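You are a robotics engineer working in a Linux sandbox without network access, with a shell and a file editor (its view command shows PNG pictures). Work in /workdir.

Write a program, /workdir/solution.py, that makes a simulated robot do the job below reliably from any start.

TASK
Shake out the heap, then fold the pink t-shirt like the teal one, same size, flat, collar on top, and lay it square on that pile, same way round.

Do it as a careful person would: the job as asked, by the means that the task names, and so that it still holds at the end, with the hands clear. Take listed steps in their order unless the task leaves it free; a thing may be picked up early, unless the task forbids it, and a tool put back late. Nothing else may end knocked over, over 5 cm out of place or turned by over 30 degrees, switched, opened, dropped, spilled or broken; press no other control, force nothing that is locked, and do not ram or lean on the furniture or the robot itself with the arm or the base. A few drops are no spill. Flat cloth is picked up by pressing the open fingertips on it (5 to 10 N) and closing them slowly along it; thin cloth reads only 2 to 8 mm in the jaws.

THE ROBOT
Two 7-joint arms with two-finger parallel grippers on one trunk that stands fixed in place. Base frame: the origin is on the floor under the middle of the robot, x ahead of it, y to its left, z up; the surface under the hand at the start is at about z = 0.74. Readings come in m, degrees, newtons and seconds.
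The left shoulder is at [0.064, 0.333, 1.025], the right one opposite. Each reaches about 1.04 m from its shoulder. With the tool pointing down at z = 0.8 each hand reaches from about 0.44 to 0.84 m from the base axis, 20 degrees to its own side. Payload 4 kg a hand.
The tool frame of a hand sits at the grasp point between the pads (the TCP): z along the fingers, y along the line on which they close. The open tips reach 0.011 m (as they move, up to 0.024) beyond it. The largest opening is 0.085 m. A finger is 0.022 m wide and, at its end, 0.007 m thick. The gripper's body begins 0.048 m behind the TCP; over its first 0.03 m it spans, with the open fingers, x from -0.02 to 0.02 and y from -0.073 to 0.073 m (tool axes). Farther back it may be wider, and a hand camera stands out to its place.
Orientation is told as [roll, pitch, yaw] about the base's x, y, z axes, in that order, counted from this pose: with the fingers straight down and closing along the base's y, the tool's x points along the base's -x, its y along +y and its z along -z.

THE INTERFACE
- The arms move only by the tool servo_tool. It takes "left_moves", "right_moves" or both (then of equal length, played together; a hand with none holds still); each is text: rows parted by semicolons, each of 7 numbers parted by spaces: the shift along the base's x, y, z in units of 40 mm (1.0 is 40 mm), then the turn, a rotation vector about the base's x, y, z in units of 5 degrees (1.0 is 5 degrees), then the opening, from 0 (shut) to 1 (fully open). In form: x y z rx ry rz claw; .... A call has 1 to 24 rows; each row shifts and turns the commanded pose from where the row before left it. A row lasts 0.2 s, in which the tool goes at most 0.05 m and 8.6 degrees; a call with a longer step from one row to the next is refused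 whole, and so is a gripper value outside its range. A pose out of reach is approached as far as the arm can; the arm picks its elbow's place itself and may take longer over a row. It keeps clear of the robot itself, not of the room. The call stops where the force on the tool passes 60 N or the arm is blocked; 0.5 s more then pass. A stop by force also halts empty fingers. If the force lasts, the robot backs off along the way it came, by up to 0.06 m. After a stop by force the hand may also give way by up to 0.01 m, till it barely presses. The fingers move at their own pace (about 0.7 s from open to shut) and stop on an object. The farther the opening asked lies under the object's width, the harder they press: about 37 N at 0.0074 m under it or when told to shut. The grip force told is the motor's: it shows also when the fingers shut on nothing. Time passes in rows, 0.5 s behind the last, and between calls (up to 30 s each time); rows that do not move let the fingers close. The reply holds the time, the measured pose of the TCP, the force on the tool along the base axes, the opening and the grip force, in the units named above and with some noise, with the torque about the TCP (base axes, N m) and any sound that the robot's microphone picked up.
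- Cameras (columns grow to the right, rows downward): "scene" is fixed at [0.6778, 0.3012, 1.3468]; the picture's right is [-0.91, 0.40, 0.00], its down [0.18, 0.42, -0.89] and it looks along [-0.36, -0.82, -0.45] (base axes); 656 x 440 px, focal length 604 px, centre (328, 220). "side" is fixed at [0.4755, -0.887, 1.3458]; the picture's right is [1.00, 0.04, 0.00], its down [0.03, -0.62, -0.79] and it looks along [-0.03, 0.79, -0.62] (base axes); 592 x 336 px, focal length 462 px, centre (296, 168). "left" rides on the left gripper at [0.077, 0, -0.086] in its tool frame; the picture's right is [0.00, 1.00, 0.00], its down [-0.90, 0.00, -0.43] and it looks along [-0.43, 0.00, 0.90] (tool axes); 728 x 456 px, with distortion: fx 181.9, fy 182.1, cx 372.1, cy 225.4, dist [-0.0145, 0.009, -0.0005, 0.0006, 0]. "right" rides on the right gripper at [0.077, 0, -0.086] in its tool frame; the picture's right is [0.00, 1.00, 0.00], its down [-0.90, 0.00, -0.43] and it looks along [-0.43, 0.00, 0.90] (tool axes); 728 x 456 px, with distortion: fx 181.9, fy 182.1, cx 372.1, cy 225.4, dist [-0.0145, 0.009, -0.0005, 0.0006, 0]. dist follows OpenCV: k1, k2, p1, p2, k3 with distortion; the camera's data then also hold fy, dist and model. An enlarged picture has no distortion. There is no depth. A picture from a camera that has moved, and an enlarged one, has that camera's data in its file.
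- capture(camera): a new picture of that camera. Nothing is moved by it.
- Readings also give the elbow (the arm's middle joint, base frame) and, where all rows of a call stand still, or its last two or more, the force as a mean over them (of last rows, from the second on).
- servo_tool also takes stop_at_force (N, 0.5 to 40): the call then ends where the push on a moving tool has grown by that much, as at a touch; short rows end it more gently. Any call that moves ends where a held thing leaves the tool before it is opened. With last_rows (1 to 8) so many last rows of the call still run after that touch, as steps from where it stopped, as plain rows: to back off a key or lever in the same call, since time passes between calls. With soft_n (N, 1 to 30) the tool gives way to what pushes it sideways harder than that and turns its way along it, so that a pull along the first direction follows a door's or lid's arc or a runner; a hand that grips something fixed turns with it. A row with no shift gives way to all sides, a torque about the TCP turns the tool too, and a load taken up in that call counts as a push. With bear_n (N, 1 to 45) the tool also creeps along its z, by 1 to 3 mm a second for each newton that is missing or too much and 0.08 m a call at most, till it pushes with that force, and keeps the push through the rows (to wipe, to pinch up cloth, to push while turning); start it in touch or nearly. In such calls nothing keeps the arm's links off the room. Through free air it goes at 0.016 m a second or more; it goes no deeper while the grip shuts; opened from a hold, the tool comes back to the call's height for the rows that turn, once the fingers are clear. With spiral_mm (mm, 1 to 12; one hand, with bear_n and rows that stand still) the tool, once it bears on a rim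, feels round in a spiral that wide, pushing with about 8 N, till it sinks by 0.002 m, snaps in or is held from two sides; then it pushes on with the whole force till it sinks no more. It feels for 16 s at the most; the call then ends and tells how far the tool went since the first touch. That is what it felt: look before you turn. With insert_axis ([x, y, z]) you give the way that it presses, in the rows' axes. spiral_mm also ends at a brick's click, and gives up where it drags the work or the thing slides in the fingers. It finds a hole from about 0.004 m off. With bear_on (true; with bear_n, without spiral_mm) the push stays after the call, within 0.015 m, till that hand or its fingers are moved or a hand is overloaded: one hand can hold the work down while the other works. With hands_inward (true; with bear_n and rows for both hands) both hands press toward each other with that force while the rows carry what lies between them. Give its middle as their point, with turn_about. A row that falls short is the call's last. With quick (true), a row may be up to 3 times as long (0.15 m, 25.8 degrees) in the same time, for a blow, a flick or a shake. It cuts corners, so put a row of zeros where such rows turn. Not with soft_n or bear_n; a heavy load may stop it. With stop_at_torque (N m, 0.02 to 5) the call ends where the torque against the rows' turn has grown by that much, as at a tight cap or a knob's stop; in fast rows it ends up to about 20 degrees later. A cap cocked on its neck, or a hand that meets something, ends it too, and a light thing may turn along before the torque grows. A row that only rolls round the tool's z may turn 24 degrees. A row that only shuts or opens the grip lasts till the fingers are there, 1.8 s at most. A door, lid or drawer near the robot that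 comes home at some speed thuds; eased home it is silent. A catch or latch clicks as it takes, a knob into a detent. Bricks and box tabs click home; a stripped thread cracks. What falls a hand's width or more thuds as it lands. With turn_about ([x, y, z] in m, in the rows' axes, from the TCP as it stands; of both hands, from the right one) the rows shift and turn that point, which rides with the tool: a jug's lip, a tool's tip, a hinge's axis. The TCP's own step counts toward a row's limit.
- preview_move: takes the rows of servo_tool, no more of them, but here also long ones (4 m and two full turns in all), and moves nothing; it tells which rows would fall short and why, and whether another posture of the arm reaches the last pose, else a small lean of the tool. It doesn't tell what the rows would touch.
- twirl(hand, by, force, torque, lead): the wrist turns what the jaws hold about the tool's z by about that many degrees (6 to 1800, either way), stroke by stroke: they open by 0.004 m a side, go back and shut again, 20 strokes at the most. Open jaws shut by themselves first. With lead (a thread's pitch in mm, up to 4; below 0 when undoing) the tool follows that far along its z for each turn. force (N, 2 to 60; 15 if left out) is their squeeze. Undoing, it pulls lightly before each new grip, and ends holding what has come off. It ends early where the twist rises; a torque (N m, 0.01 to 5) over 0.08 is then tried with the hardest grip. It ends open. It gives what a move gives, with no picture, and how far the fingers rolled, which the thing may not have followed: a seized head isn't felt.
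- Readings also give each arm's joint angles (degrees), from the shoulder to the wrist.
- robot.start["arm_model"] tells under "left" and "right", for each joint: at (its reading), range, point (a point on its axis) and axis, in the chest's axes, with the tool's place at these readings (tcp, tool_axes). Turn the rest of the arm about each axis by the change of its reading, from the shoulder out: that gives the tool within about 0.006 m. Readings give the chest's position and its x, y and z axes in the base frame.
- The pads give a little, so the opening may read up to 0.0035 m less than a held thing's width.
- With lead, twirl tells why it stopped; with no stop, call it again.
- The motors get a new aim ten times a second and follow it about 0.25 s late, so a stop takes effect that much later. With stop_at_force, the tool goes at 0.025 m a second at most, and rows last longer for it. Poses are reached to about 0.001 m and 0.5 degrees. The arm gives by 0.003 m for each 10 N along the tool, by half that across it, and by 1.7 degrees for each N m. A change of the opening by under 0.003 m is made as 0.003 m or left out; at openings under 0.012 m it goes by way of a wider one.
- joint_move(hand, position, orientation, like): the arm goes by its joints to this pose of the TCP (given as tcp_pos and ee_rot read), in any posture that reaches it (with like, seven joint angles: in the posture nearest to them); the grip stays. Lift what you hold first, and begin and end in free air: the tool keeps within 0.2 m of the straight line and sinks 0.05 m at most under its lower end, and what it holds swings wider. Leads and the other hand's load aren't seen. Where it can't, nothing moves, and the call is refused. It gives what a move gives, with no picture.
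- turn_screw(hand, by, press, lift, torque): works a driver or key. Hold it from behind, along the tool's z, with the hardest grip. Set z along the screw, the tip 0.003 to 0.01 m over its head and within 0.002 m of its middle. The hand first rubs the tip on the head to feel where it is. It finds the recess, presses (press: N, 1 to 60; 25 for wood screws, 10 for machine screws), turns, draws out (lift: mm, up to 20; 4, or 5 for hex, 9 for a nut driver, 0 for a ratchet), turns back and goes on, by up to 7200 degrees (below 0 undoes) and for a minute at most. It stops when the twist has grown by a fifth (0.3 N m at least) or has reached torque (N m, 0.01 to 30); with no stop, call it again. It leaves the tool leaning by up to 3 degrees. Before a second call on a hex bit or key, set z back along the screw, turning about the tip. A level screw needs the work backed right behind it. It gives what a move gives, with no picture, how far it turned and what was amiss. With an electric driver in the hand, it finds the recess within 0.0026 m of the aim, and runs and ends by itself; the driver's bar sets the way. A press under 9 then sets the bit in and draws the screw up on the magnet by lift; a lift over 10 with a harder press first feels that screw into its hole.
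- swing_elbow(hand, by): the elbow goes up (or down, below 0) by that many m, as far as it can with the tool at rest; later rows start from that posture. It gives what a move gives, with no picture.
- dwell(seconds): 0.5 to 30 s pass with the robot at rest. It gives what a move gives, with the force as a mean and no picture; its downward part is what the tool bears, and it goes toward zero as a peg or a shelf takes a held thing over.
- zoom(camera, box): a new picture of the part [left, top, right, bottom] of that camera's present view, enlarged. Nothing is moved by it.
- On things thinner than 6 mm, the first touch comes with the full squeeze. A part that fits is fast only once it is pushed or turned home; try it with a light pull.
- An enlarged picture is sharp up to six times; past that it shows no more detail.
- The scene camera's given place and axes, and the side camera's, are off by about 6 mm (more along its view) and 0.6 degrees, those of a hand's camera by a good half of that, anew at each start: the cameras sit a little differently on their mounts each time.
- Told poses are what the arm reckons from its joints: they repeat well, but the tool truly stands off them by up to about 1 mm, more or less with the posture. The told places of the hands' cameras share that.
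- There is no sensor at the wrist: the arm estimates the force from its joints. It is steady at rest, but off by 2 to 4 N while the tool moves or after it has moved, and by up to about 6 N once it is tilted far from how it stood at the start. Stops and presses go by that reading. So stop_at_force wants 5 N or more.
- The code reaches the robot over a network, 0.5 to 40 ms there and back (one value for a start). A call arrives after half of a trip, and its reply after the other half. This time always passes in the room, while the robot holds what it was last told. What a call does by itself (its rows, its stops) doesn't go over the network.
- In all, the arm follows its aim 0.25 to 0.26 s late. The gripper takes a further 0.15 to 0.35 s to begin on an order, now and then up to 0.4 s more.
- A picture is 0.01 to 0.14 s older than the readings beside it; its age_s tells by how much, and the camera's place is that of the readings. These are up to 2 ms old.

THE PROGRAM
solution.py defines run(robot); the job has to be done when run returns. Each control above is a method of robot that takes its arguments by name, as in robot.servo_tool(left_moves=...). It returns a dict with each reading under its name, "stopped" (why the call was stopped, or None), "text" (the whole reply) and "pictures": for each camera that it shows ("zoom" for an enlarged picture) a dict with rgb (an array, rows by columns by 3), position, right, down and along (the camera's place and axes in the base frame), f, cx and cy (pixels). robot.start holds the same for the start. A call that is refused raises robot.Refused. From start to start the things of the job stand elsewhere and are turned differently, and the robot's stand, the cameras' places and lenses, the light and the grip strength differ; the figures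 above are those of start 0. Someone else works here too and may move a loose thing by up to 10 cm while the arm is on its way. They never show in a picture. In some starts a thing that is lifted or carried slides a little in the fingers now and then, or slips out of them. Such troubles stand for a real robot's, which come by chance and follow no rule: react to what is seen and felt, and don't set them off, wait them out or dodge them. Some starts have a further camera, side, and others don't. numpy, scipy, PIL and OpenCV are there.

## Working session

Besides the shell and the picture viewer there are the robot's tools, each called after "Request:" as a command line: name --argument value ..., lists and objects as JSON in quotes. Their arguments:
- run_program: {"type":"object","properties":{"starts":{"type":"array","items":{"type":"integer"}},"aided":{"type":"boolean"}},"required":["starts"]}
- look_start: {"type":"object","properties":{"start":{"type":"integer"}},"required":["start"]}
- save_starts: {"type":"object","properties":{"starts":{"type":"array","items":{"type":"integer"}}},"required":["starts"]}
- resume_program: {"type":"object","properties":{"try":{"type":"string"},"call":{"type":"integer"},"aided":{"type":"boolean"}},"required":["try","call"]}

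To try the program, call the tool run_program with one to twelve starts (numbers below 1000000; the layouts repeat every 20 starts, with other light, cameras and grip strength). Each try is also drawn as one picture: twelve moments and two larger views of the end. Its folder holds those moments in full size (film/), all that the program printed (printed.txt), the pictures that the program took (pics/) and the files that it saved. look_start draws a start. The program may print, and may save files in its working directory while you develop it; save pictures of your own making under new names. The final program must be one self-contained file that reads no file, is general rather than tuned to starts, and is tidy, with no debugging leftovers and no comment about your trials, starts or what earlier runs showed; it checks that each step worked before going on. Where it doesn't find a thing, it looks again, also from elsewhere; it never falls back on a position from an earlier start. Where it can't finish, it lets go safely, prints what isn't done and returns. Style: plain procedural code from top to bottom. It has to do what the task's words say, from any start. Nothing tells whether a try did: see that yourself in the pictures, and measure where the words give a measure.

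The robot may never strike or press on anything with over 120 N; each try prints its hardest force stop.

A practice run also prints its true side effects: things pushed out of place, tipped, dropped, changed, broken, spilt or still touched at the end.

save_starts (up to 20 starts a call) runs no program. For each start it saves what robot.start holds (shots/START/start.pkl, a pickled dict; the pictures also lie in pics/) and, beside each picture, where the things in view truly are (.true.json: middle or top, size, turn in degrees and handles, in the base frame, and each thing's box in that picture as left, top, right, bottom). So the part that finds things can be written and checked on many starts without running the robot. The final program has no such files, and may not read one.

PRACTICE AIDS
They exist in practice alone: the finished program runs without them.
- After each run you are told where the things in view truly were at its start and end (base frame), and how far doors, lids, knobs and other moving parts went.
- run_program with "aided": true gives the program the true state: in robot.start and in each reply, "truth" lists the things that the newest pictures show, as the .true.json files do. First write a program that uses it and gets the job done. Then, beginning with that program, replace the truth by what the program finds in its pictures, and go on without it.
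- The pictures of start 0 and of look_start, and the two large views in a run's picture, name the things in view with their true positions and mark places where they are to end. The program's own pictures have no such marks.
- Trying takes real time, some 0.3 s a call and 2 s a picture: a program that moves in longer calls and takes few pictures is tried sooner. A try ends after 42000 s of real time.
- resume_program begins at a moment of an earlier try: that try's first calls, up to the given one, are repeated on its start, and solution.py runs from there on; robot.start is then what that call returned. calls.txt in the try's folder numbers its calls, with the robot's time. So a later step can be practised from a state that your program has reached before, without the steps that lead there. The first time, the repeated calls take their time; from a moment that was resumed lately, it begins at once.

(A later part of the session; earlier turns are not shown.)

View /workdir/view/a.png

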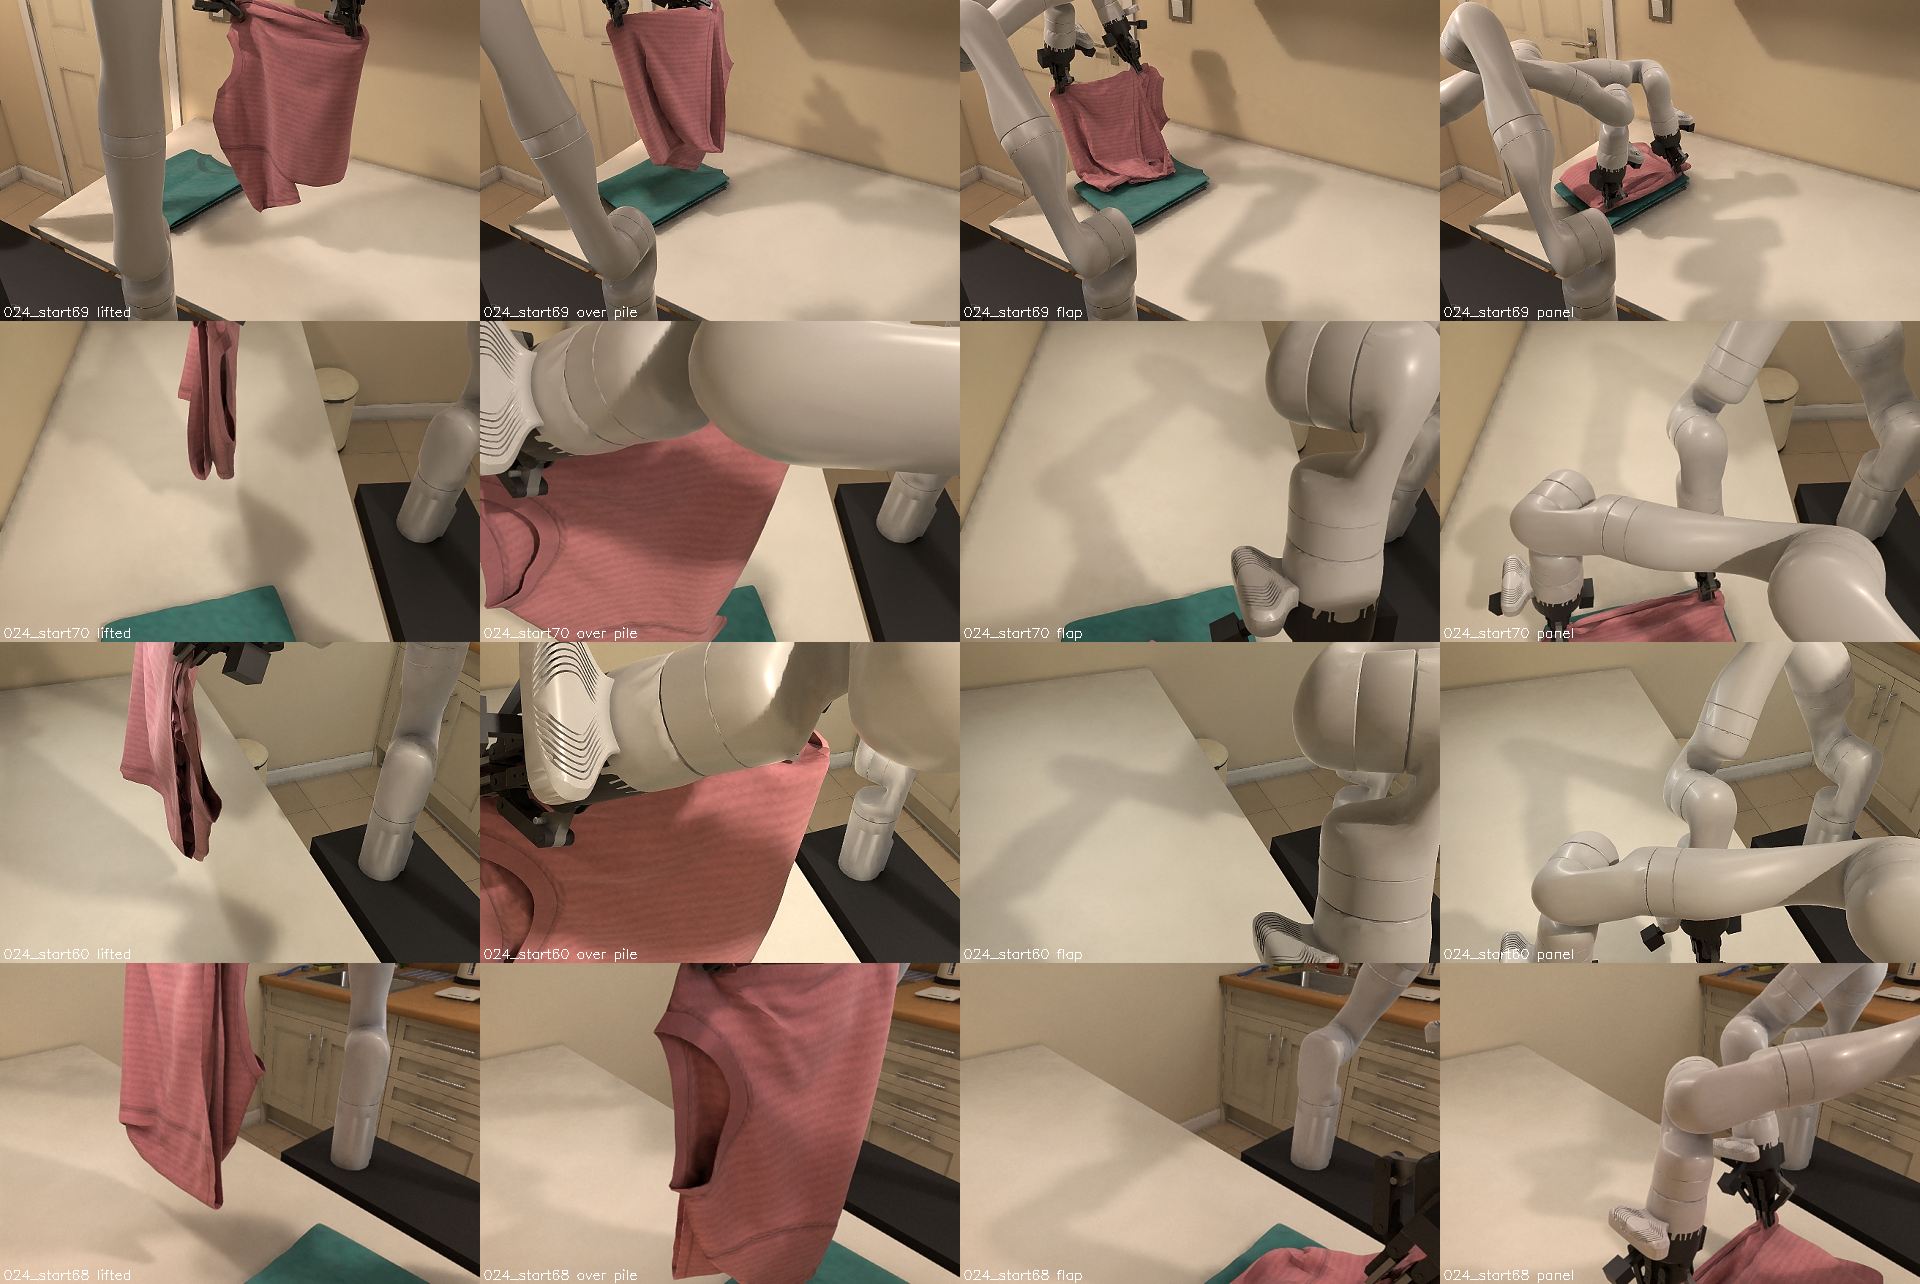

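```bash
cd /workdir; ls; ls dev; wc -l solution.py dev/main.py; cmp solution.py dev/main.py && echo same; ls runs | tail -30; nproc; free -g
```

```text
dev
pics
runs
shots
solution.py
start0
view
__pycache__
brief.sh
cost.py
draw.py
fit.py
flap.py
j.sh
j2.sh
kin.py
lays.py
leftp.py
lib0.py
lib1.py
logs.py
main.py
main_r1.py
main_r2.py
main_r3.py
main_r4.py
main_r5.py
main_r6.py
main_r7.py
mock.py
mock0.py
mosaic.py
pinches.py
pp.py
replay.py
res.py
see.py
sheet.py
t1.py
t2.py
t3.py
t4.py
t5.py
t6.py
t7.py
t8.py
t9.py
tagpics.py
tips.py
tips2.py
tips3.py
tips4.py
tips5.py
true.py
util.py
  1278 solution.py
  1278 dev/main.py
  2556 total
same
022_start42
022_start43
022_start44
022_start45
022_start46
022_start47
023_start48
023_start49
023_start50
023_start51
023_start52
023_start53
023_start54
023_start55
023_start56
023_start57
023_start58
023_start59
024_start60
024_start61
024_start62
024_start63
024_start64
024_start65
024_start66
024_start67
024_start68
024_start69
024_start70
024_start71
2
               total        used        free      shared  buff/cache   available
Mem:               3           0           3           0           0           3
Swap:              0           0           0
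```

```bash
cd /workdir; sed -n 1,420p dev/main.py
```

```text
"""Shake out the pink t-shirt, fold it like the teal one and lay it on that pile.

Places on the table are complex numbers, x + iy in the base frame. Places on the shirt are
complex too: the way up from the hem + i times the way out from the middle.
"""
import time

import cv2
import numpy as np
from scipy.spatial.transform import Rotation
import os, traceback, pickle  #D
cv2.setNumThreads(1)
np.set_printoptions(precision=3, suppress=True, linewidth=200)  #D

HANDS = ("left", "right")
LOOK = {"left": ([0.44, 0.0, 1.17], [26, 25, -38, 56, 20, 102, -57]),
        "right": ([0.42, -0.62, 1.22], [-47, 24, -20, 42, 9, 112, 32])}
TIP = 0.02            # cloth is held this far beyond the TCP
WRIST = 0.33          # from there back to the wrist
REACH = 0.955         # from the shoulder to a place on the table
INSET = 0.018         # from a folded edge to where its ends are measured
BEND = 0.058          # cloth that is taken up by a fold and by the fingers
LAST_START, LAST_STEP = 28000, 38000   # seconds after which no new fold, and no new step, is begun

RES, X0, Y0, NX, NY = 0.002, 0.10, -1.36, 450, 830
GX, GY = np.meshgrid(X0 + RES * np.arange(NX), Y0 + RES * np.arange(NY), indexing="ij")
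GRID = GX + 1j * GY

HEM, ARMPIT, CUFF, SLEEVE = 0.247j, 0.409 + 0.247j, 0.395 + 0.297j, 0.534 + 0.362j
SHOULDER, NECK, COLLAR, NAPE = 0.621 + 0.183j, 0.660 + 0.091j, 0.676 + 0.077j, 0.657 + 0j
OUTLINE = [0j, HEM, ARMPIT, CUFF, SLEEVE, SHOULDER, NECK, COLLAR, 0.66 + 0.04j, NAPE]
SHEET = 0.2 - 0.55j   # where a drawing of the shirt lies in the grid

now = {}


class Trouble(Exception):
    """A step did not go as planned."""


def log(*a):  #D
    print(*[np.round(v, 3) if isinstance(v, (float, complex)) else v for v in a], file=open("log.txt", "a"))  #D
def told(tag, hands):  #D
    t = time.time(); r = now  #D
    log(f"[{tag}] real {t - now['last']:.0f} sim {r['time']:.1f} (+{r['time'] - now['sim']:.1f})", r.get("stopped") or "", *[f"\n     {h[0]}:{r[h + '_tcp_pos']} F{r[h + '_ft_force']} w{r[h + '_grip_width']} g{r[h + '_gripper_force']} q{np.round(r[h + '_joint angles']).astype(int).tolist()} {np.round(now['aim'][h][3:6])}" for h in hands])  #D
    now["last"], now["sim"] = t, r["time"]  #D
def truth(name="pink"):  #D
    t = now.get("truth") or []  #D
    return next((x for x in (t["things"] if isinstance(t, dict) else t) if name in x["name"]), {})  #D
def late(limit):  #D
    if time.time() - now["t0"] > limit: raise TimeoutError("late")  #D
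def variant(*options, by=1):  #D
    return options[now["id"] // by % len(options)]  #D
def keep(tag, seen, fit=None, spots=()):  #D
    now["kept"] += 1; name = f"{now['kept']:02d}_{tag}"  #D
    im = np.clip(seen["view"], 0, 255).astype(np.uint8)  #D
    cv2.imwrite(f"v{name}.png", im[..., ::-1]); pickle.dump((fit, spots, truth(), now.get("crease")), open(f"v{name}.pkl", "wb"))  #D
    log("  kept", name, "area", seen["mask"].sum() * RES ** 2, {k: v for k, v in truth().items() if k != "box"})  #D


# ---------------------------------------------------------------- moving the hands

def turned(state):
    """Orientation of a hand state: x, y, z of the grip, heading, tilt, lean, opening."""
    return Rotation.from_euler("ZXY", [state[3], state[5], -state[4]], degrees=True) * Rotation.from_euler("z", 180, degrees=True)


def pointing(state):
    heading, tilt, lean = np.radians(state[3:6])
    flat = (np.sin(tilt) + 1j * np.cos(tilt) * np.sin(lean)) * np.exp(1j * heading)
    return np.array([flat.real, flat.imag, -np.cos(tilt) * np.cos(lean)])


def tcp(state):
    return state[:3] - TIP * pointing(state)


def xyz(spot, height):
    return np.array([spot.real, spot.imag, height])


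def unit(z):
    return z / (np.abs(z) + 1e-12)


def degrees(z):
    return float(np.degrees(np.angle(z)))


def outward(hand, spot):
    """From the shoulder to a place on the table."""
    return spot - complex(*now["shoulder"][hand][:2])


def farthest_x(hand, y, height, reach):
    """How far ahead a hand gets at this y and this height over the table."""
    _, aside, up = [0, y, now["table"] + height] - now["shoulder"][hand]
    return now["shoulder"][hand][0] + np.sqrt(max(reach ** 2 - aside ** 2 - up ** 2, 0))


def on_pile(spots):
    """How far places lie inside the pile's rectangle; below zero outside it."""
    pile = now["pile"]
    local = (spots - pile["middle"]) / pile["axis"]
    return np.minimum(pile["length"] / 2 - abs(local.real), pile["width"] / 2 - abs(local.imag))


def reaches(hand, spot):
    """Whether the hand can pinch cloth at this place of the table."""
    return 0.215 < spot.real < farthest_x(hand, spot.imag, 0.01, REACH) and on_pile(spot) < -0.023


def strain(hand, states):
    """How far the wrist is outside its easy reach, or too near the other shoulder."""
    wrists = states[:3].T - WRIST * pointing(states).T
    span = {h: np.linalg.norm(wrists - now["shoulder"][h], axis=-1) for h in HANDS}
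    other = span[HANDS[hand == "left"]]
    return abs(span[hand] - np.clip(span[hand], 0.28, 0.70)) + np.maximum(0.23 - other, 0)


def within_reach(hand, state):
    """Keep clear of the wall shelf, and swing the hand till its wrist is in easy reach."""
    state = state.copy()
    state[0] = min(state[0], np.interp(state[2] - now["table"], [0.50, 0.54, 0.60, 0.63], [0.82, 0.73, 0.70, 0.60]))
    free = np.array([1.0, 1.0, np.clip((state[2] - now["table"] - 0.03) / 0.1, 0, 1)])
    for _ in range(60):
        excess, *swung = strain(hand, state[:, None] + 0.1 * np.eye(7, 4, -2) * [0, 1, 1, 1])
        gain = free * (np.array(swung) - excess) / 0.1
        if excess < 0.001 or np.linalg.norm(gain) < 4e-4:
            break
        state[3:6] -= min(excess / np.linalg.norm(gain), 2) * gain / np.linalg.norm(gain)
    return state


def way(place=None, heading=None, tilt=None, lean=None, grip=None, rows=1):
    """A waypoint; what is left out stays as it is."""
    return np.array([*([np.nan] * 3 if place is None else place), heading, tilt, lean, grip, rows], float)


def steps_of(states):
    turns = [turned(s) for s in states]
    return [(tcp(b) - tcp(a), (rb * ra.inv()).as_rotvec(degrees=True))
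            for a, b, ra, rb in zip(states, states[1:], turns, turns[1:])]


def resume(hand):
    """Carry on from where the hand truly is."""
    pose = Rotation.from_euler("xyz", now[hand + "_ee_rot"], degrees=True)
    heading, lean, tilt = (pose * Rotation.from_euler("z", 180, degrees=True)).as_euler("ZXY", degrees=True)
    state = now["aim"][hand]
    state[3:6] = state[3] + (heading - state[3] + 180) % 360 - 180, -tilt, lean
    state[:3] = np.array(now[hand + "_tcp_pos"]) + TIP * pointing(state)


def control(name, **arguments):
    """Use one of the robot's controls and note its readings."""
    robot = now["robot"]
    try:
        now.update(getattr(robot, name)(**arguments))
    except robot.Refused as refusal:
        log("REFUSED", name, refusal)  #D
        now.update(robot.dwell(seconds=0.5))
        for hand in HANDS:
            resume(hand)
        raise Trouble(str(refusal))


def strides(path, step):
    """How many times too long each step of the hands is."""
    return np.max([[max(np.linalg.norm(shift) / step, np.linalg.norm(turn) / min(25, 170 * step))
                    for shift, turn in steps_of(states)] for states in path.values()], axis=0)


def plan(ways, step):
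    """The states that the hands pass together, by at most step from one to the next."""
    path = {h: [now["aim"][h]] for h in ways}
    for leg in zip(*ways.values()):
        ends = {h: within_reach(h, np.where(np.isnan(w[:7]), path[h][-1], w[:7])) for h, w in zip(ways, leg)}
        rows = int(max(w[7] for w in leg))
        for _ in range(3):
            part = {h: path[h][-1:] + [within_reach(h, s) for s in np.linspace(path[h][-1], ends[h], rows + 1)[1:]] for h in ways}
            if strides(part, step).max() <= 1:
                break
            rows = int(np.ceil(rows * strides(part, step).max()))
        for h in ways:
            path[h] += part[h][1:]
    while strides(path, step).max() > 1:
        k = strides(path, step).argmax()
        for states in path.values():
            states.insert(k + 1, (states[k] + states[k + 1]) / 2)
    return path


def off_aim(hands):
    return max(np.linalg.norm(tcp(now["aim"][h]) - now[h + "_tcp_pos"]) for h in hands)


def move(ways, step=0.048, tag="", **options):
    """Lead the hands through their waypoints, in calls that are kept short."""
    path = plan(ways, step)
    count = len(next(iter(path.values()))) - 1
    for rows in np.array_split(np.arange(count), np.ceil(count / 13)):
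        moves = {}
        for h in ways:
            part = path[h][rows[0]:rows[-1] + 2]
            moves[h + "_moves"] = ";".join(" ".join(f"{v:.4f}" for v in [*shift / 0.04, *turn / 5, s[6]])
                                           for (shift, turn), s in zip(steps_of(part), part[1:]))
            now["aim"][h] = part[-1].copy()
        control("servo_tool", **moves, **options, **({"quick": True} if step > 0.05 else {}))
        told(f"{tag} {len(part) - 1}r", ways)  #D
        stopped = now["stopped"]
        if not stopped and off_aim(ways) > 0.012:
            log("     LAG", off_aim(ways))  #D
            control("dwell", seconds=0.5)
        miss = off_aim(ways)
        if miss > 0.012: log("     SHORT", miss, [l for l in now["text"].split("\n") if not l.startswith(("left_", "right_", "chest", "time", "left joint", "right joint", "truth"))][:4])  #D
        if stopped or miss > 0.012:
            for h in ways:
                resume(h)
        if stopped and "stop_at_force" in options:
            return
        if stopped or miss > 0.04:
            raise Trouble(stopped or "a hand fell short")


def here(hand):
    return now["aim"][hand][:3].copy()


def to_lookout(hand):
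    """Open the hand and hold it over the table, if possible with the elbow out to its own side."""
    place, posture = LOOK[hand]
    state = np.array([*place, 0, 5, 0, now["aim"][hand][6]], float)
    state[2] += now["table"] - 0.74
    for _ in range(0 if np.allclose(state, now["aim"][hand]) else 2):
        try:
            control("joint_move", hand=hand, position=tcp(state).tolist(), like=posture,
                    orientation=turned(state).as_euler("xyz", degrees=True).tolist())
        except Trouble:
            move({hand: [way(state[:3], *state[3:6])]}, 0.1, tag="home")
            continue
        now["aim"][hand] = state
        told("lookout", [hand])  #D
        if now["stopped"]:
            resume(hand)
            raise Trouble(now["stopped"])
        break
    if state[6] < 1:
        move({hand: [way(grip=1)]})


def to_lookouts():
    """Both hands; first the one that is farther from its own side."""
    for hand in HANDS[::-1] if here("right")[1] > -0.3 else HANDS:
        to_lookout(hand)


def feel_height(hand, spot, about):
    """Height of a surface, by touching it with the shut fingers."""
    move({hand: [way(xyz(spot, about + 0.06), degrees(outward(hand, spot)), 0, 0, 0)]}, 0.1, tag="feel")
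    move({hand: [way(xyz(spot, about + 0.025))]}, stop_at_force=6, tag="feel")
    if not now["stopped"]:
        move({hand: [way(xyz(spot, about - 0.02), rows=24)]}, stop_at_force=5, tag="feel")
    height, touched = now[hand + "_tcp_pos"][2] - 0.024, now["stopped"]
    log("  felt", height)  #D
    move({hand: [way(xyz(spot, about + 0.2))]}, 0.1, tag="feel")
    if not touched:
        raise Trouble("no surface where one was expected")
    return height


def holds(hand):
    return now[hand + "_grip_width"] > 0.0006


def check_hold(hands):
    if not all(holds(h) for h in hands):
        raise Trouble("the cloth is not in the fingers")


def pressing(hand, spot, heading, opening, surface, lean):
    """The state in which the open fingertips press lightly on a surface."""
    length = np.interp(opening, [0, 0.25, 0.5, 0.75, 1], [0.024, 0.0239, 0.0222, 0.0179, 0.0107]) - TIP
    for turn in (0, -20, 20, -40, 40, -60, 60, 0):
        state = within_reach(hand, np.array([*xyz(spot, surface + 0.01), heading + turn, 0, lean, opening]))
        if strain(hand, state) < 0.003:
            break
    tilt = np.radians(state[4])
    ahead = 0.011 * np.cos(tilt) * np.clip(state[4] / 20, -1, 1) - length * np.sin(tilt)
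    state[:3] = xyz(spot + ahead * np.exp(1j * np.radians(state[3])),
                    surface + length * np.cos(tilt) + 0.009 * abs(np.sin(tilt)) - 0.002)
    return state


def pinch(targets, opening=0.55, surface=None, over=0.05, lean=0):
    """Pinch the cloth, and again farther in where the fingers stay empty or jam on a thick edge.

    A target is a place, a heading and the way inward. Returns the places that are held.
    """
    surface = now["table"] if surface is None else surface
    spots, empty = {}, list(targets)
    for deeper in (0, 0.008, 0.018):
        spots.update({h: targets[h][0] + deeper * targets[h][2] for h in empty})
        down = {h: pressing(h, spots[h], targets[h][1], opening, surface, lean) for h in empty}
        above = {h: way(s[:3] + [0, 0, 0.028], *s[3:]) for h, s in down.items()}
        if deeper:
            log("  again", empty)  #D
            move({h: [way(here(h) + [0, 0, 0.005]), way(grip=opening), way(here(h) + [0, 0, 0.028]), above[h]] for h in empty}, tag="over")
        else:
            move({h: [way(s[:3] + [0, 0, over + 0.05], *s[3:]), above[h]] for h, s in down.items()}, 0.12, tag="over")
        move({h: [way(s[:3], *s[3:], rows=2)] for h, s in down.items()}, stop_at_force=25, tag="down")
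        move({h: [way(here(h) + [0, 0, 0.001], grip=0)] for h in empty}, tag="shut")
        for rock in (0, 15, 15):
            thick = [h for h in empty if now[h + "_grip_width"] > 0.016]
            if thick:
                move({h: [way(here(h) + [0, 0, 0.001], down[h][3] + k * rock) for k in ((1, -1, 0) if rock else (0,))] for h in thick}, tag="rock")
        empty = [h for h in targets if not holds(h) or now[h + "_grip_width"] > 0.018]
        if not empty:
            now.update(crease=None, laid=False, avoid=[])
            return spots
    let_go({h: 0 for h in targets}, opening)
    raise Trouble("the fingers got no cloth")


def let_go(away, opening=0.5):
    """Open the fingers, then draw each hand off the way that away gives for it."""
    move({h: [way(grip=opening), way(here(h) + xyz(0.004 * d, 0.003)), way(here(h) + xyz(0.02 * d, 0.03), rows=2),
              way(here(h) + xyz(0.03 * d, 0.17))] for h, d in away.items()}, 0.08, tag="let go")


# ---------------------------------------------------------------- seeing

def project(camera, points):
    offset = np.asarray(points, float) - camera["position"]
    depth = offset @ camera["along"]
    depth = np.where(depth > 1e-3, depth, np.nan)
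    x, y = offset @ camera["right"] / depth, offset @ camera["down"] / depth
    if camera.get("dist") is not None:
        k1, k2, p1, p2, k3 = camera["dist"]
        r2 = np.where(x * x + y * y > 7, np.nan, x * x + y * y)
        scale = 1 + k1 * r2 + k2 * r2 ** 2 + k3 * r2 ** 3
        x, y = (x * scale + 2 * p1 * x * y + p2 * (r2 + 2 * x * x),
                y * scale + p1 * (r2 + 2 * y * y) + 2 * p2 * x * y)
    pixels = np.stack([camera["f"] * x + camera["cx"], camera.get("fy", camera["f"]) * y + camera["cy"]], -1)
    return np.nan_to_num(pixels, nan=-9).astype(np.float32)


def blur(a, sigma):
    if np.iscomplexobj(a):
        return blur(a.real, sigma) + 1j * blur(a.imag, sigma)
    return cv2.GaussianBlur(a.astype(np.float32), (0, 0), sigma)


def colours(camera, points):
    pixels = project(camera, points)
    return cv2.remap(blur(camera["rgb"], 0.3 + camera["f"] / 1500), pixels[..., 0], pixels[..., 1], cv2.INTER_LINEAR)


def picture(hand, box=None):
    if box is None:
        reply = now["robot"].capture(camera=hand)
    else:
        reply = now["robot"].zoom(camera=hand, box=[int(v) for v in box])
    now["truth"] = reply.get("truth")  #D
    return reply["pictures"][hand if box is None else "zoom"]


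def snap(hand, tag):  #D
    picture(hand); log("   pic", sorted(os.listdir("pics"))[-1], tag, {k: v for k, v in truth().items() if k in ("own_corners", "neck", "lies_open")})  #D


def snaps(tag):  #D
    for c in ("scene", "right", "left"): snap(c, tag)  #D


def is_pink(rgb):
    rgb = blur(rgb, 0.6) + 4
    red, yellow = np.log(rgb[..., 0] / rgb[..., 1]), np.log(rgb[..., 1] / rgb[..., 2])
    return (red - yellow > 0.2) & (red > 0.25) & (red < 1.0) & (yellow < 0.3) & (rgb[..., 0] > 35)


def is_teal(rgb):
    rgb = blur(rgb, 0.6) + 4
    return (np.log(rgb[..., 1] / rgb[..., 0]) > 0.2) & (rgb[..., 1] > 25)


def solid(mask):
    """The largest patch of a mask, with its holes filled."""
    mask = cv2.morphologyEx(mask.astype(np.uint8), cv2.MORPH_CLOSE, np.ones((3, 3), np.uint8))
    rims = cv2.findContours(mask, cv2.RETR_EXTERNAL, cv2.CHAIN_APPROX_SIMPLE)[0]
    patch = np.zeros(mask.shape, np.uint8)
    if rims:
        cv2.drawContours(patch, [max(rims, key=cv2.contourArea)], -1, 1, -1)
    return patch > 0


def depth_in(mask):
    """How far each cell lies inside the mask; below zero outside it."""
    mask = mask.astype(np.uint8)
    inside, outside = (np.minimum(cv2.distanceTransform(m, cv2.DIST_L2, 5), 999) for m in (mask, 1 - mask))
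    return RES * (inside - outside + 0.5 - mask)


def at(chart, spots, *more):
    spots = np.asarray(spots)
    rows = np.clip(((spots.real - X0) / RES + 0.5).astype(int), 0, NX - 1)
    columns = np.clip(((spots.imag - Y0) / RES + 0.5).astype(int), 0, NY - 1)
    return chart[(rows, columns, *more)]


def slope(chart):
    along_x, along_y = np.gradient(chart)
    return along_x + 1j * along_y


def plane(height):
    return np.dstack([GX, GY, np.full_like(GX, height)])


def patch(view, colour):
```

```bash
cd /workdir; sed -n 420,850p dev/main.py
```

```text
def patch(view, colour):
    return solid(colour(view) & (GX > 0.14))


def glance(hand, height, colour):
    """Where the thing of that colour lies, from a single picture."""
    camera = picture(hand)
    log("   pic", sorted(os.listdir("pics"))[-1], "glance", {k: v for k, v in truth().items() if k in ("own_corners", "neck", "lies_open")})  #D
    now["glance"] = colours(camera, plane(height))  #D
    return patch(colours(camera, plane(height)), colour)


def plan_view(hand, height, colour, tiles=2):
    """The table from straight above, enlarged where the thing of that colour lies."""
    points = plane(height)
    for hand in (hand, HANDS[hand == "left"]):
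        whole = picture(hand)
        view = colours(whole, points)
        found = patch(view, colour)
        if found.sum() > 500:
            break
    else:
        raise Trouble("a shirt is in view of neither hand")
    log("   pic", sorted(os.listdir("pics"))[-1], "plan")  #D
    keep_truth = now["truth"]  #D
    pixels = project(whole, points[found])
    limit = np.array(whole["rgb"].shape[1::-1])
    cuts = np.linspace(np.maximum(pixels.min(0) - 10, 0), np.minimum(pixels.max(0) + 10, limit), tiles + 1)
    for i, j in np.ndindex(tiles, tiles):
        box = np.clip([[cuts[i, 0] - 4, cuts[j, 1] - 4], [cuts[i + 1, 0] + 4, cuts[j + 1, 1] + 4]], 0, limit)
        close = picture(hand, box.ravel())
        pixels = project(close, points)
        shown = ((pixels > 2) & (pixels < np.array(close["rgb"].shape[1::-1]) - 3)).all(-1)
        sharp = colours(close, points)[shown]
        view[shown] = sharp * np.median((view[shown] + 1) / (sharp + 1), axis=0)
    now["truth"] = keep_truth  #D
    return view


def outline(mask):
    depth = depth_in(mask)
    return {"mask": mask, "depth": depth, "out": -unit(slope(blur(depth, 3)))}


def rim_of(seen):
    """Points along an outline, and the way outward at each."""
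    rims = cv2.findContours(seen["mask"].astype(np.uint8), cv2.RETR_EXTERNAL, cv2.CHAIN_APPROX_NONE)[0]
    columns, rows = max(rims, key=len)[::3, 0].T
    return GRID[rows, columns], seen["out"][rows, columns]


def on_outline(seen, spots, out, slack):
    return np.exp(-(at(seen["depth"], spots) / slack) ** 2) * np.clip((at(seen["out"], spots) / out).real - 0.8, 0, 1) / 0.2


def match(seen, points, out, reach):
    """Lay a stretch of rim on the outline, within reach of where it is.

    Returns the share of it that then lies there, and the shift and turn: place = shift + turn * point.
    """
    centre, span = points.mean(), np.arange(-4, 5)
    place, turn = centre, 1
    for step in reach / np.array([4, 12, 36]):
        places = (place + step * (span[:, None] + 1j * span)).reshape(-1, 1, 1)
        turns = turn * np.exp(2j * step * span)[:, None]
        shares = on_outline(seen, places + turns * (points - centre), turns * out, max(step, 0.006)).mean(-1)
        i, j = np.unravel_index((shares - 0.3 * abs(places[..., 0] - centre)).argmax(), shares.shape)
        place, turn = places[i, 0, 0], turns[j, 0]
    return shares[i, j], place - turn * centre, turn


def read(view, mask):
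    """A shirt's outline, the run of its knitted ribs, and its seams and edges."""
    seen = outline(mask)
    inner = seen["depth"] > 0.005
    light = np.log(view.sum(2) + 10)
    fine = (blur(light, 0.8) - blur(light * inner, 3) / (blur(inner, 3) + 1e-6)) * inner
    across = slope(np.clip(fine, -0.02, 0.02)) ** 2 * inner
    ribs = -blur(across, 6) / (blur(abs(across), 6) + 1e-9)
    rise = slope(blur(light, 0.9))
    bend_x, bend_y = slope(rise.real), slope(rise.imag)
    ridge = bend_x.real - bend_y.imag + 2j * bend_x.imag
    dark = (bend_x.real + bend_y.imag + abs(ridge)) / 2 * (seen["depth"] > 0.006)
    crossing = np.clip((dark - 0.008) / 0.010, 0, 1) * ((unit(ridge) * unit(blur(ribs, 14)).conj()).real > 0.3)
    lines = []
    for run in np.exp(2j * np.pi * np.arange(12) / 12):
        line = np.maximum(dark > 0.025, crossing) * ((-unit(ridge) / run).real > 0.7)
        lines.append(blur(cv2.dilate(np.clip(2 * blur(line, 1.5), 0, 1), np.ones((7, 7))), 3))
    seen["view"] = view  #D
    return dict(seen, ribs=ribs, dark=dark, ridge=unit(ridge), lines=np.dstack(lines), spots=GRID[::16, ::16][mask[::16, ::16]])


def look_at_shirt(flat=True):
    """The shirt on the table. Of a heap, only what both hands see at the same place counts."""
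    to_lookouts()
    follow_pile(0.006)
    view = plan_view("right", now["table"] + 0.005, is_pink, 2 if flat else 1)
    mask = patch(view, is_pink)
    if not flat:
        both = solid(mask & glance("left", now["table"] + 0.005, is_pink))
        mask = both if both.sum() > mask.sum() / 3 else mask
    return read(view, mask)


def rectangle(mask):
    """Middle, direction of the long side, length and width of a patch."""
    spots = GRID[mask]
    corners = cv2.boxPoints(cv2.minAreaRect(np.c_[spots.real, spots.imag].astype(np.float32))) @ [1, 1j]
    short, long = sorted(np.diff(corners)[:2], key=abs)
    return corners.mean(), unit(long), abs(long), abs(short)


def find_pile():
    """Note the teal shirt's place, size and outline. Its axis points to the collar, the narrow end."""
    view = plan_view("left", now["top"] - 0.016, is_teal, 1)
    seen = outline(patch(view, is_teal))
    middle, axis, length, width = rectangle(seen["mask"])
    along = ((GRID[seen["mask"]] - middle) / axis).real
    axis *= -np.sign(along[abs(along) > length / 2 - 0.02].sum())
    points, out = rim_of(seen)
    now["pile"] = {"middle": middle, "axis": axis, "length": length, "width": width,
                   "rim": (points - middle) / axis, "out": out / axis}
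    keep("pile", dict(seen, view=view)); log("  pile", middle, degrees(axis), length, width, truth("teal"))  #D


def follow_pile(least):
    """Note it if the pile is seen to have moved by more than least."""
    pile = now["pile"]
    seen = outline(glance("left", now["top"] - 0.016, is_teal))
    share, shift, turn = match(seen, pile["middle"] + pile["axis"] * pile["rim"], pile["axis"] * pile["out"], 0.12)
    middle = shift + turn * pile["middle"]
    log("  follow pile", share, middle - pile["middle"], degrees(turn), truth("teal").get("centre"), truth("teal").get("yaw"))  #D
    if share > 0.45 and abs(middle - pile["middle"]) + 0.15 * abs(turn - 1) > least:
        pile.update(middle=middle, axis=turn * pile["axis"])


def free_y():
    """The y at which the free table ends beside the pile."""
    rim = now["pile"]["middle"] + now["pile"]["axis"] * now["pile"]["rim"]
    return float(np.clip(rim.imag.min() - 0.03, -0.34, -0.20))


def hanging_length(hand):
    """How far the shirt hangs down from the right hand, as this hand's camera sees it."""
    camera = picture(hand)
    log("   pic", sorted(os.listdir("pics"))[-1], "hang", {k: v for k, v in truth().items() if k in ("own_corners", "neck", "lies_open")})  #D
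    top = here("right")
    side = xyz(1j * unit(complex(*(top - camera["position"])[:2])), 0)
    across, drop = np.meshgrid(np.arange(-0.25, 0.25, 0.004), np.arange(0, top[2] - now["table"], 0.004))
    mask = solid(is_pink(colours(camera, top + across[..., None] * side - drop[..., None] * [0, 0, 1])))
    return drop[mask].max() if mask.sum() > 50 else 0.35


# ---------------------------------------------------------------- telling how the shirt lies

def dots(corners, gap=0.02):
    """Points along one side of the shirt, and the way outward at each."""
    points, out = [], []
    for a, b in zip(corners, corners[1:]):
        count = max(1, round(abs(b - a) / gap))
        points += list(a + (b - a) * (np.arange(count) + 0.5) / count)
        out += [1j * unit(b - a)] * count
    return np.array(points), np.array(out)


def both_sides(points):
    return np.r_[points, np.conj(points)]


def drawing(half):
    corners = np.r_[half, np.conj(half)[::-1]] + SHEET
    mask = np.zeros((NX, NY), np.uint8)
    cv2.fillPoly(mask, [np.round(np.c_[corners.imag - Y0, corners.real - X0] / RES).astype(np.int32)], 1)
    return depth_in(mask)


WHOLE = drawing(OUTLINE)
LOOSE = drawing([HEM, 0.3 + 0.247j, 0.3 + 0.33j, 0.55 + 0.38j, 0.68 + 0.33j, COLLAR, NAPE])
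BODY = GRID[::16, ::16][drawing([HEM, ARMPIT, SHOULDER, NECK, COLLAR, NAPE])[::16, ::16] > 0.005] - SHEET
RIM, RIM_OUT = map(both_sides, dots(OUTLINE))
STITCH = both_sides(dots([0.015 + 0j, 0.015 + 0.24j])[0])


def mirror(spots, crease):
    """Mirror in a crease: a point on it and the way from it to where the cloth lies."""
    return crease[0] - crease[1] ** 2 * np.conj(spots - crease[0])


def beside(spots, crease):
    return ((spots - crease[0]) / crease[1]).real


def laid(points, directions, origin, axis, crease):
    """Where points of the shirt, and directions at them, lie when it is folded once."""
    spots = origin + axis * points
    over = beside(spots, crease) < 0
    return (np.where(over, mirror(spots, crease), spots),
            np.where(over, -crease[1] ** 2 * np.conj(axis * directions), axis * directions))


def line_at(seen, spots, run):
    return at(seen["lines"], spots, np.round(np.angle(run * run) / (2 * np.pi) * 12).astype(int) % 12)


def likeness(seen, origin, axis, hidden, crease, slack):
    """How well shirts that are folded once, with some cloth hidden in the crease, match the view."""
    origin, axis, hidden = origin[:, None], axis[:, None], hidden[:, None]
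    fold = (crease[0] - hidden * crease[1], crease[1])
    spots = laid(BODY, 1, origin, axis, fold)[0]
    spilt = np.clip(-at(seen["depth"], spots) / 0.025 - 0.2, 0, 1) * (beside(spots, crease) > 0)
    ribs, covered = unit(at(seen["ribs"], seen["spots"])), -1
    for spots, run in ((seen["spots"], axis), (mirror(seen["spots"], fold), fold[1] ** 2 * np.conj(axis))):
        points = (spots - origin) / axis + SHEET
        alike = np.clip((ribs / run ** 2).real - 0.6, 0, 1) / 0.4
        covered = np.maximum(covered, np.where(at(WHOLE, points) > -0.01, alike, np.clip(at(LOOSE, points) / 0.03, -1, 0)))
    spots, out = laid(RIM, RIM_OUT, origin, axis, fold)
    inner = 0.7 * line_at(seen, spots, 1j * out) * (at(seen["depth"], spots) > 0.02)
    rim = np.maximum(on_outline(seen, spots, out, slack), inner) * (beside(spots, crease) > 0.02)
    hem = line_at(seen, *laid(STITCH, 1j, origin, axis, fold))
    return (0.032 ** 2 * (5 * covered.sum(1) - 12 * spilt.sum(1))
            + 0.012 * (rim.sum(1) + hem.sum(1)) - 3 * hidden[:, 0])


def fit_shirt(seen, crease):
    """The best place for a shirt that is folded once, about where the hands laid it down."""
    spots = GRID[seen["mask"]]
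    ends = []
    for half in np.array_split(spots[np.argsort((spots / crease[1]).imag)], 2):
        ends.append(half[np.argsort(beside(half, crease))[:len(half) // 25]].mean())
    inward = unit(1j * (ends[0] - ends[1]))
    inward = unit(inward + crease[1]) if (inward / crease[1]).real > 0.97 else crease[1]
    crease = (np.mean(ends) - 0.008 * inward, inward)
    ribs = unit(seen["ribs"][seen["depth"] > 0.015][::20])
    runs = np.exp(1j * np.radians(np.arange(0, 180, 3)))
    main = runs[((ribs[:, None] / runs ** 2).real > 0.9).sum(0).argmax()]
    shifts = np.arange(-0.27, 0.28, 0.03)
    shifts = (shifts[:, None] + 1j * shifts).ravel()
    moves = np.array(list(np.ndindex(3, 3, 3, 3))) - 1
    best = {"score": -9}
    for run in main * np.exp(1j * np.radians([-7, 0, 7, 173, 180, 187])):
        origins = seen["spots"].mean() + shifts - 0.35 * run
        scores = likeness(seen, origins, np.full(len(shifts), run), np.full(len(shifts), 0.015), crease, 0.025)
        for _ in range(2):
            origin, axis, hidden = origins[scores.argmax()], run, 0.015
            scores[abs(origins - origin) < 0.09] = -9
            for step in (0.016, 0.016, 0.008, 0.008, 0.004, 0.004, 0.002):
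                axes = axis * np.exp(3j * step * moves[:, 2])
                tries = (origin + 0.35 * (axis - axes) + step * (moves[:, 0] + 1j * moves[:, 1]),
                         axes, np.clip(hidden + step * moves[:, 3], 0, 0.07))
                score = likeness(seen, *tries, crease, 0.015)
                origin, axis, hidden = (t[score.argmax()] for t in tries)
            if score.max() > best["score"]:
                best = {"score": score.max(), "origin": origin, "axis": axis, "crease": crease,
                        "fold": (crease[0] - hidden * inward, inward)}
    if beside(best["origin"] + 0.35 * best["axis"], best["fold"]) < 0:
        best["origin"], best["axis"] = mirror(best["origin"], best["fold"]), -inward ** 2 * np.conj(best["axis"])
    return best


def on_table(fit, points, directions=1):
    return laid(points, directions, fit["origin"], fit["axis"], fit["fold"])


def sided(points, side):
    return np.real(points) + 1j * side * np.imag(points)


def top_edge(out):
    """The point of the shoulder line that lies this far out from the middle."""
    return np.interp(out, np.imag([NECK, SHOULDER, SLEEVE]), np.real([NECK, SHOULDER, SLEEVE])) + 1j * out


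def just_inside(seen, spot, inset):
    for _ in range(3):
        spot = spot + at(seen["out"], spot) * (at(seen["depth"], spot) - inset)
    return complex(spot)


def free_hold(seen, fit, hand, point, inward):
    """Where a hand pinches this point of the rim, and how doubtful it is that nothing else lies there."""
    spot, run = on_table(fit, point + 0.016 * inward)
    holds_ = just_inside(seen, spot, 0.014) - unit(outward(hand, spot)) * np.arange(0, 0.035, 0.005)
    hold = next((s for s in holds_ if reaches(hand, s) and at(seen["depth"], s) > 0.008), None)
    if hold is None:
        return spot, 9
    other = (mirror(fit["origin"] + fit["axis"] * point, fit["fold"]) - fit["origin"]) / fit["axis"]
    if abs(other - point) < 0.14:
        return hold, 0.5 + abs(hold - spot) / 0.06
    return hold, (abs(hold - spot) / 0.03 + 4 * (at(WHOLE, other + SHEET) > -0.02) + 0.7 * (at(LOOSE, other + SHEET) > 0)
                  + ((at(seen["ribs"], just_inside(seen, spot, 0.035)) / run ** 2).real < 0.3))


def rim_holds(seen, fit, hand, side, choices):
    """For choices of rim point, way inward and drawback: the doubt, the place and the point that is held."""
    found = []
    for point, inward, drawback in choices:
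        point, inward = sided(point, side), sided(inward, side)
        spot, doubt = free_hold(seen, fit, hand, point, inward)
        found.append((doubt + drawback, spot, point + 0.016 * inward))
    return found


def hem_holds(seen, fit, side):
    return rim_holds(seen, fit, "right", side, [(HEM, 1 - 1j, 0), (0.19j, 1, 0.4), (0.14j, 1, 0.8)])


def shoulder_holds(seen, fit, side):
    choices = [(top_edge(out), -1, drawback) for out, drawback in ((0.185, 0), (0.14, 0.3), (0.24, 0.3), (0.30, 0.6), (0.11, 0.9))]
    return rim_holds(seen, fit, "left", side, choices + [(SLEEVE, -0.6 - 1.2j, 0.7)])


def side_holds(seen, fit):
    """The best two places to lift the shirt by one side: the shoulder in the left hand, the hem in the right."""
    best, least = None, 3.4
    for side in (1, -1):
        repeat = 1.2 if now["turns"] and side != open_side(fit) else 0
        for hem in hem_holds(seen, fit, side):
            for top in shoulder_holds(seen, fit, side):
                if hem[0] + top[0] + repeat < least and (top[1] - hem[1]).imag > 0.22:
                    best, least = (top[1:], hem[1:]), hem[0] + top[0] + repeat
    log("  side holds", least, best)  #D
    return best


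def open_side(fit):
    return 1 if (1j * fit["axis"] / fit["fold"][1]).real > 0 else -1


def find_collar(seen, origin, axis):
    """The share of the collar's rim that shows near where it is guessed, and the shirt's place as that tells it."""
    points, out = map(both_sides, dots([top_edge(0.125), NECK, COLLAR, 0.66 + 0.04j, NAPE], 0.006))
    share, shift, turn = match(seen, origin + axis * points, axis * out, 0.045)
    return share, shift + turn * origin, turn * axis


def neckline(seen, origin, axis):
    """How plainly both halves of the front neckline's deep seam show on a shirt that lies so, from 0 to 1."""
    across, depths, best = np.arange(-0.058, 0.059, 0.004), np.arange(0.06, 0.125, RES)[:, None], 0
    for bend in (9, 12, 15):
        for aside in np.arange(-0.02, 0.021, 0.004):
            spots = origin + axis * (NAPE - depths + bend * across ** 2 + 1j * (across + aside))
            normal = axis * unit(1 - 2j * bend * across)
            seam = np.clip(at(seen["dark"], spots) / 0.008, 0, 1) * ((at(seen["ridge"], spots) / normal ** 2).real > 0.75)
            halves = np.split(cv2.dilate(seam, np.ones((4, 1))), 2, axis=1)
            best = max(best, np.minimum(*(half.mean(1) for half in halves)).max())
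    return float(best)


def fold_holds(seen, fit):
    """The ends of the first fold's line, if the shirt lies flat and front up with its collar to the left."""
    side, half = open_side(fit), now["pile"]["width"] / 2
    share, origin, axis = find_collar(seen, fit["origin"], fit["axis"])
    points, out = dots([-0.05j, HEM], 0.01)
    hem = on_outline(seen, *on_table(fit, sided(points, side), sided(out, side)), 0.02).mean()
    front = neckline(seen, origin, axis)
    log("  flat: collar", share, "hem", hem, "front", front, "score", fit["score"])  #D
    if fit["score"] < 1.5 or share < 0.45 or hem < 0.55 or front < 0.75 or fit["axis"].imag < 0.8:
        return None
    pair = []
    for hand, origin, axis, point, inward in (("left", origin, axis, top_edge(half + 0.001), -1),
                                              ("right", fit["origin"], fit["axis"], 1j * (half + 0.03), 1)):
        point = sided(point, side)
        line = origin + axis * (point + inward * np.arange(-0.03, 0.03, 0.001))
        inside = at(seen["depth"], line) > 0
        spot = line[inside.argmax()] + 0.014 * inward * axis
        if inside[0] or not inside[-6] or not reaches(hand, spot):
            log("  no fold hold", hand, spot, inside[0], inside[-6])  #D
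            return None
        pair.append((spot, point + 0.014 * inward))
    return pair


def best_tip(seen, crease):
    """A corner of the shirt that sticks out, is smooth, and lies far from where it was held last."""
    spots = rim_of(seen)[0]
    bulk = blur(seen["mask"], 14)
    smooth = abs(blur(seen["ribs"] * seen["mask"], 14)) / (bulk + 1e-6)
    worth = at(0.4 * smooth - 3 * bulk, spots)
    worth += 4 * beside(spots, crease) if crease else 1.5 * abs(spots - seen["spots"].mean())
    for spot in now["avoid"]:
        worth -= 2 * np.exp(-(abs(spots - spot) / 0.15) ** 2)
    for tip in spots[np.argsort(-worth)]:
        spot, inward = tip_hold(seen["mask"], tip)
        if reaches("right", spot):
            return spot, inward
    raise Trouble("the shirt is out of reach")


def tip_hold(mask, tip):
    spots = GRID[mask]
    inward = unit(spots[abs(spots - tip) < 0.06].mean() - tip)
    return tip + 0.02 * inward, inward


def heading_along(hand, spot, direction):
    """The heading along this direction, or against it, that comes easiest to the hand."""
    easy = degrees(outward(hand, spot))
    return easy + np.clip((degrees(direction) - easy + 90) % 180 - 90, -55, 55)


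# ---------------------------------------------------------------- shaking out

def aloft(hand, spot, height, tilt=None):
    return way(xyz(spot, now["table"] + height), degrees(outward(hand, spot)), tilt, 0)


def hang_up(spot, inward, surface=None):
    """Pinch the shirt there with the right hand, lift it, shake it, and tell how long it hangs."""
    watch = {"left": [way([0.52, -0.04, now["table"] + 0.44], -62, 75)]}
    high, height = 0.54 - 0.52j, 0.86
    if surface is None:
        move(watch, 0.12, tag="watch")
        pinch({"right": (spot, heading_along("right", spot, inward), inward)}, over=0.1)
        move({"right": [aloft("right", (spot + high) / 2, 0.3), aloft("right", high, height, 55)]}, 0.135, tag="hang")
    else:
        move({"left": [way([0.3, 0.5, now["table"] + 0.44])]}, 0.12, tag="aside")
        pinch({"right": (spot, heading_along("right", spot, inward), inward)}, surface=surface, over=0.1)
        move({"right": [aloft("right", spot - 0.05j, 0.3, 30), aloft("right", (spot + high) / 2, 0.55, 55)]}, 0.1, tag="off")
        move({"right": [aloft("right", high, height, 55)]}, 0.135, tag="hang")
        to_lookout("left")
        move(watch, 0.12, tag="watch")
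    swing = 0.06 * unit(outward("right", high))
    move({"right": [aloft("right", high - swing + k * swing, height - 0.04 * abs(k - 1)) for k in (-1, 1, -1, 1, 1)]}, 0.145, tag="shake")
    check_hold(["right"])
    return hanging_length("left")


def lay_bundle(length):
    """Lay the hanging shirt down in a row."""
    start = 0.5 + 1j * (free_y() - 0.14)
    end = start - 1j * length
```

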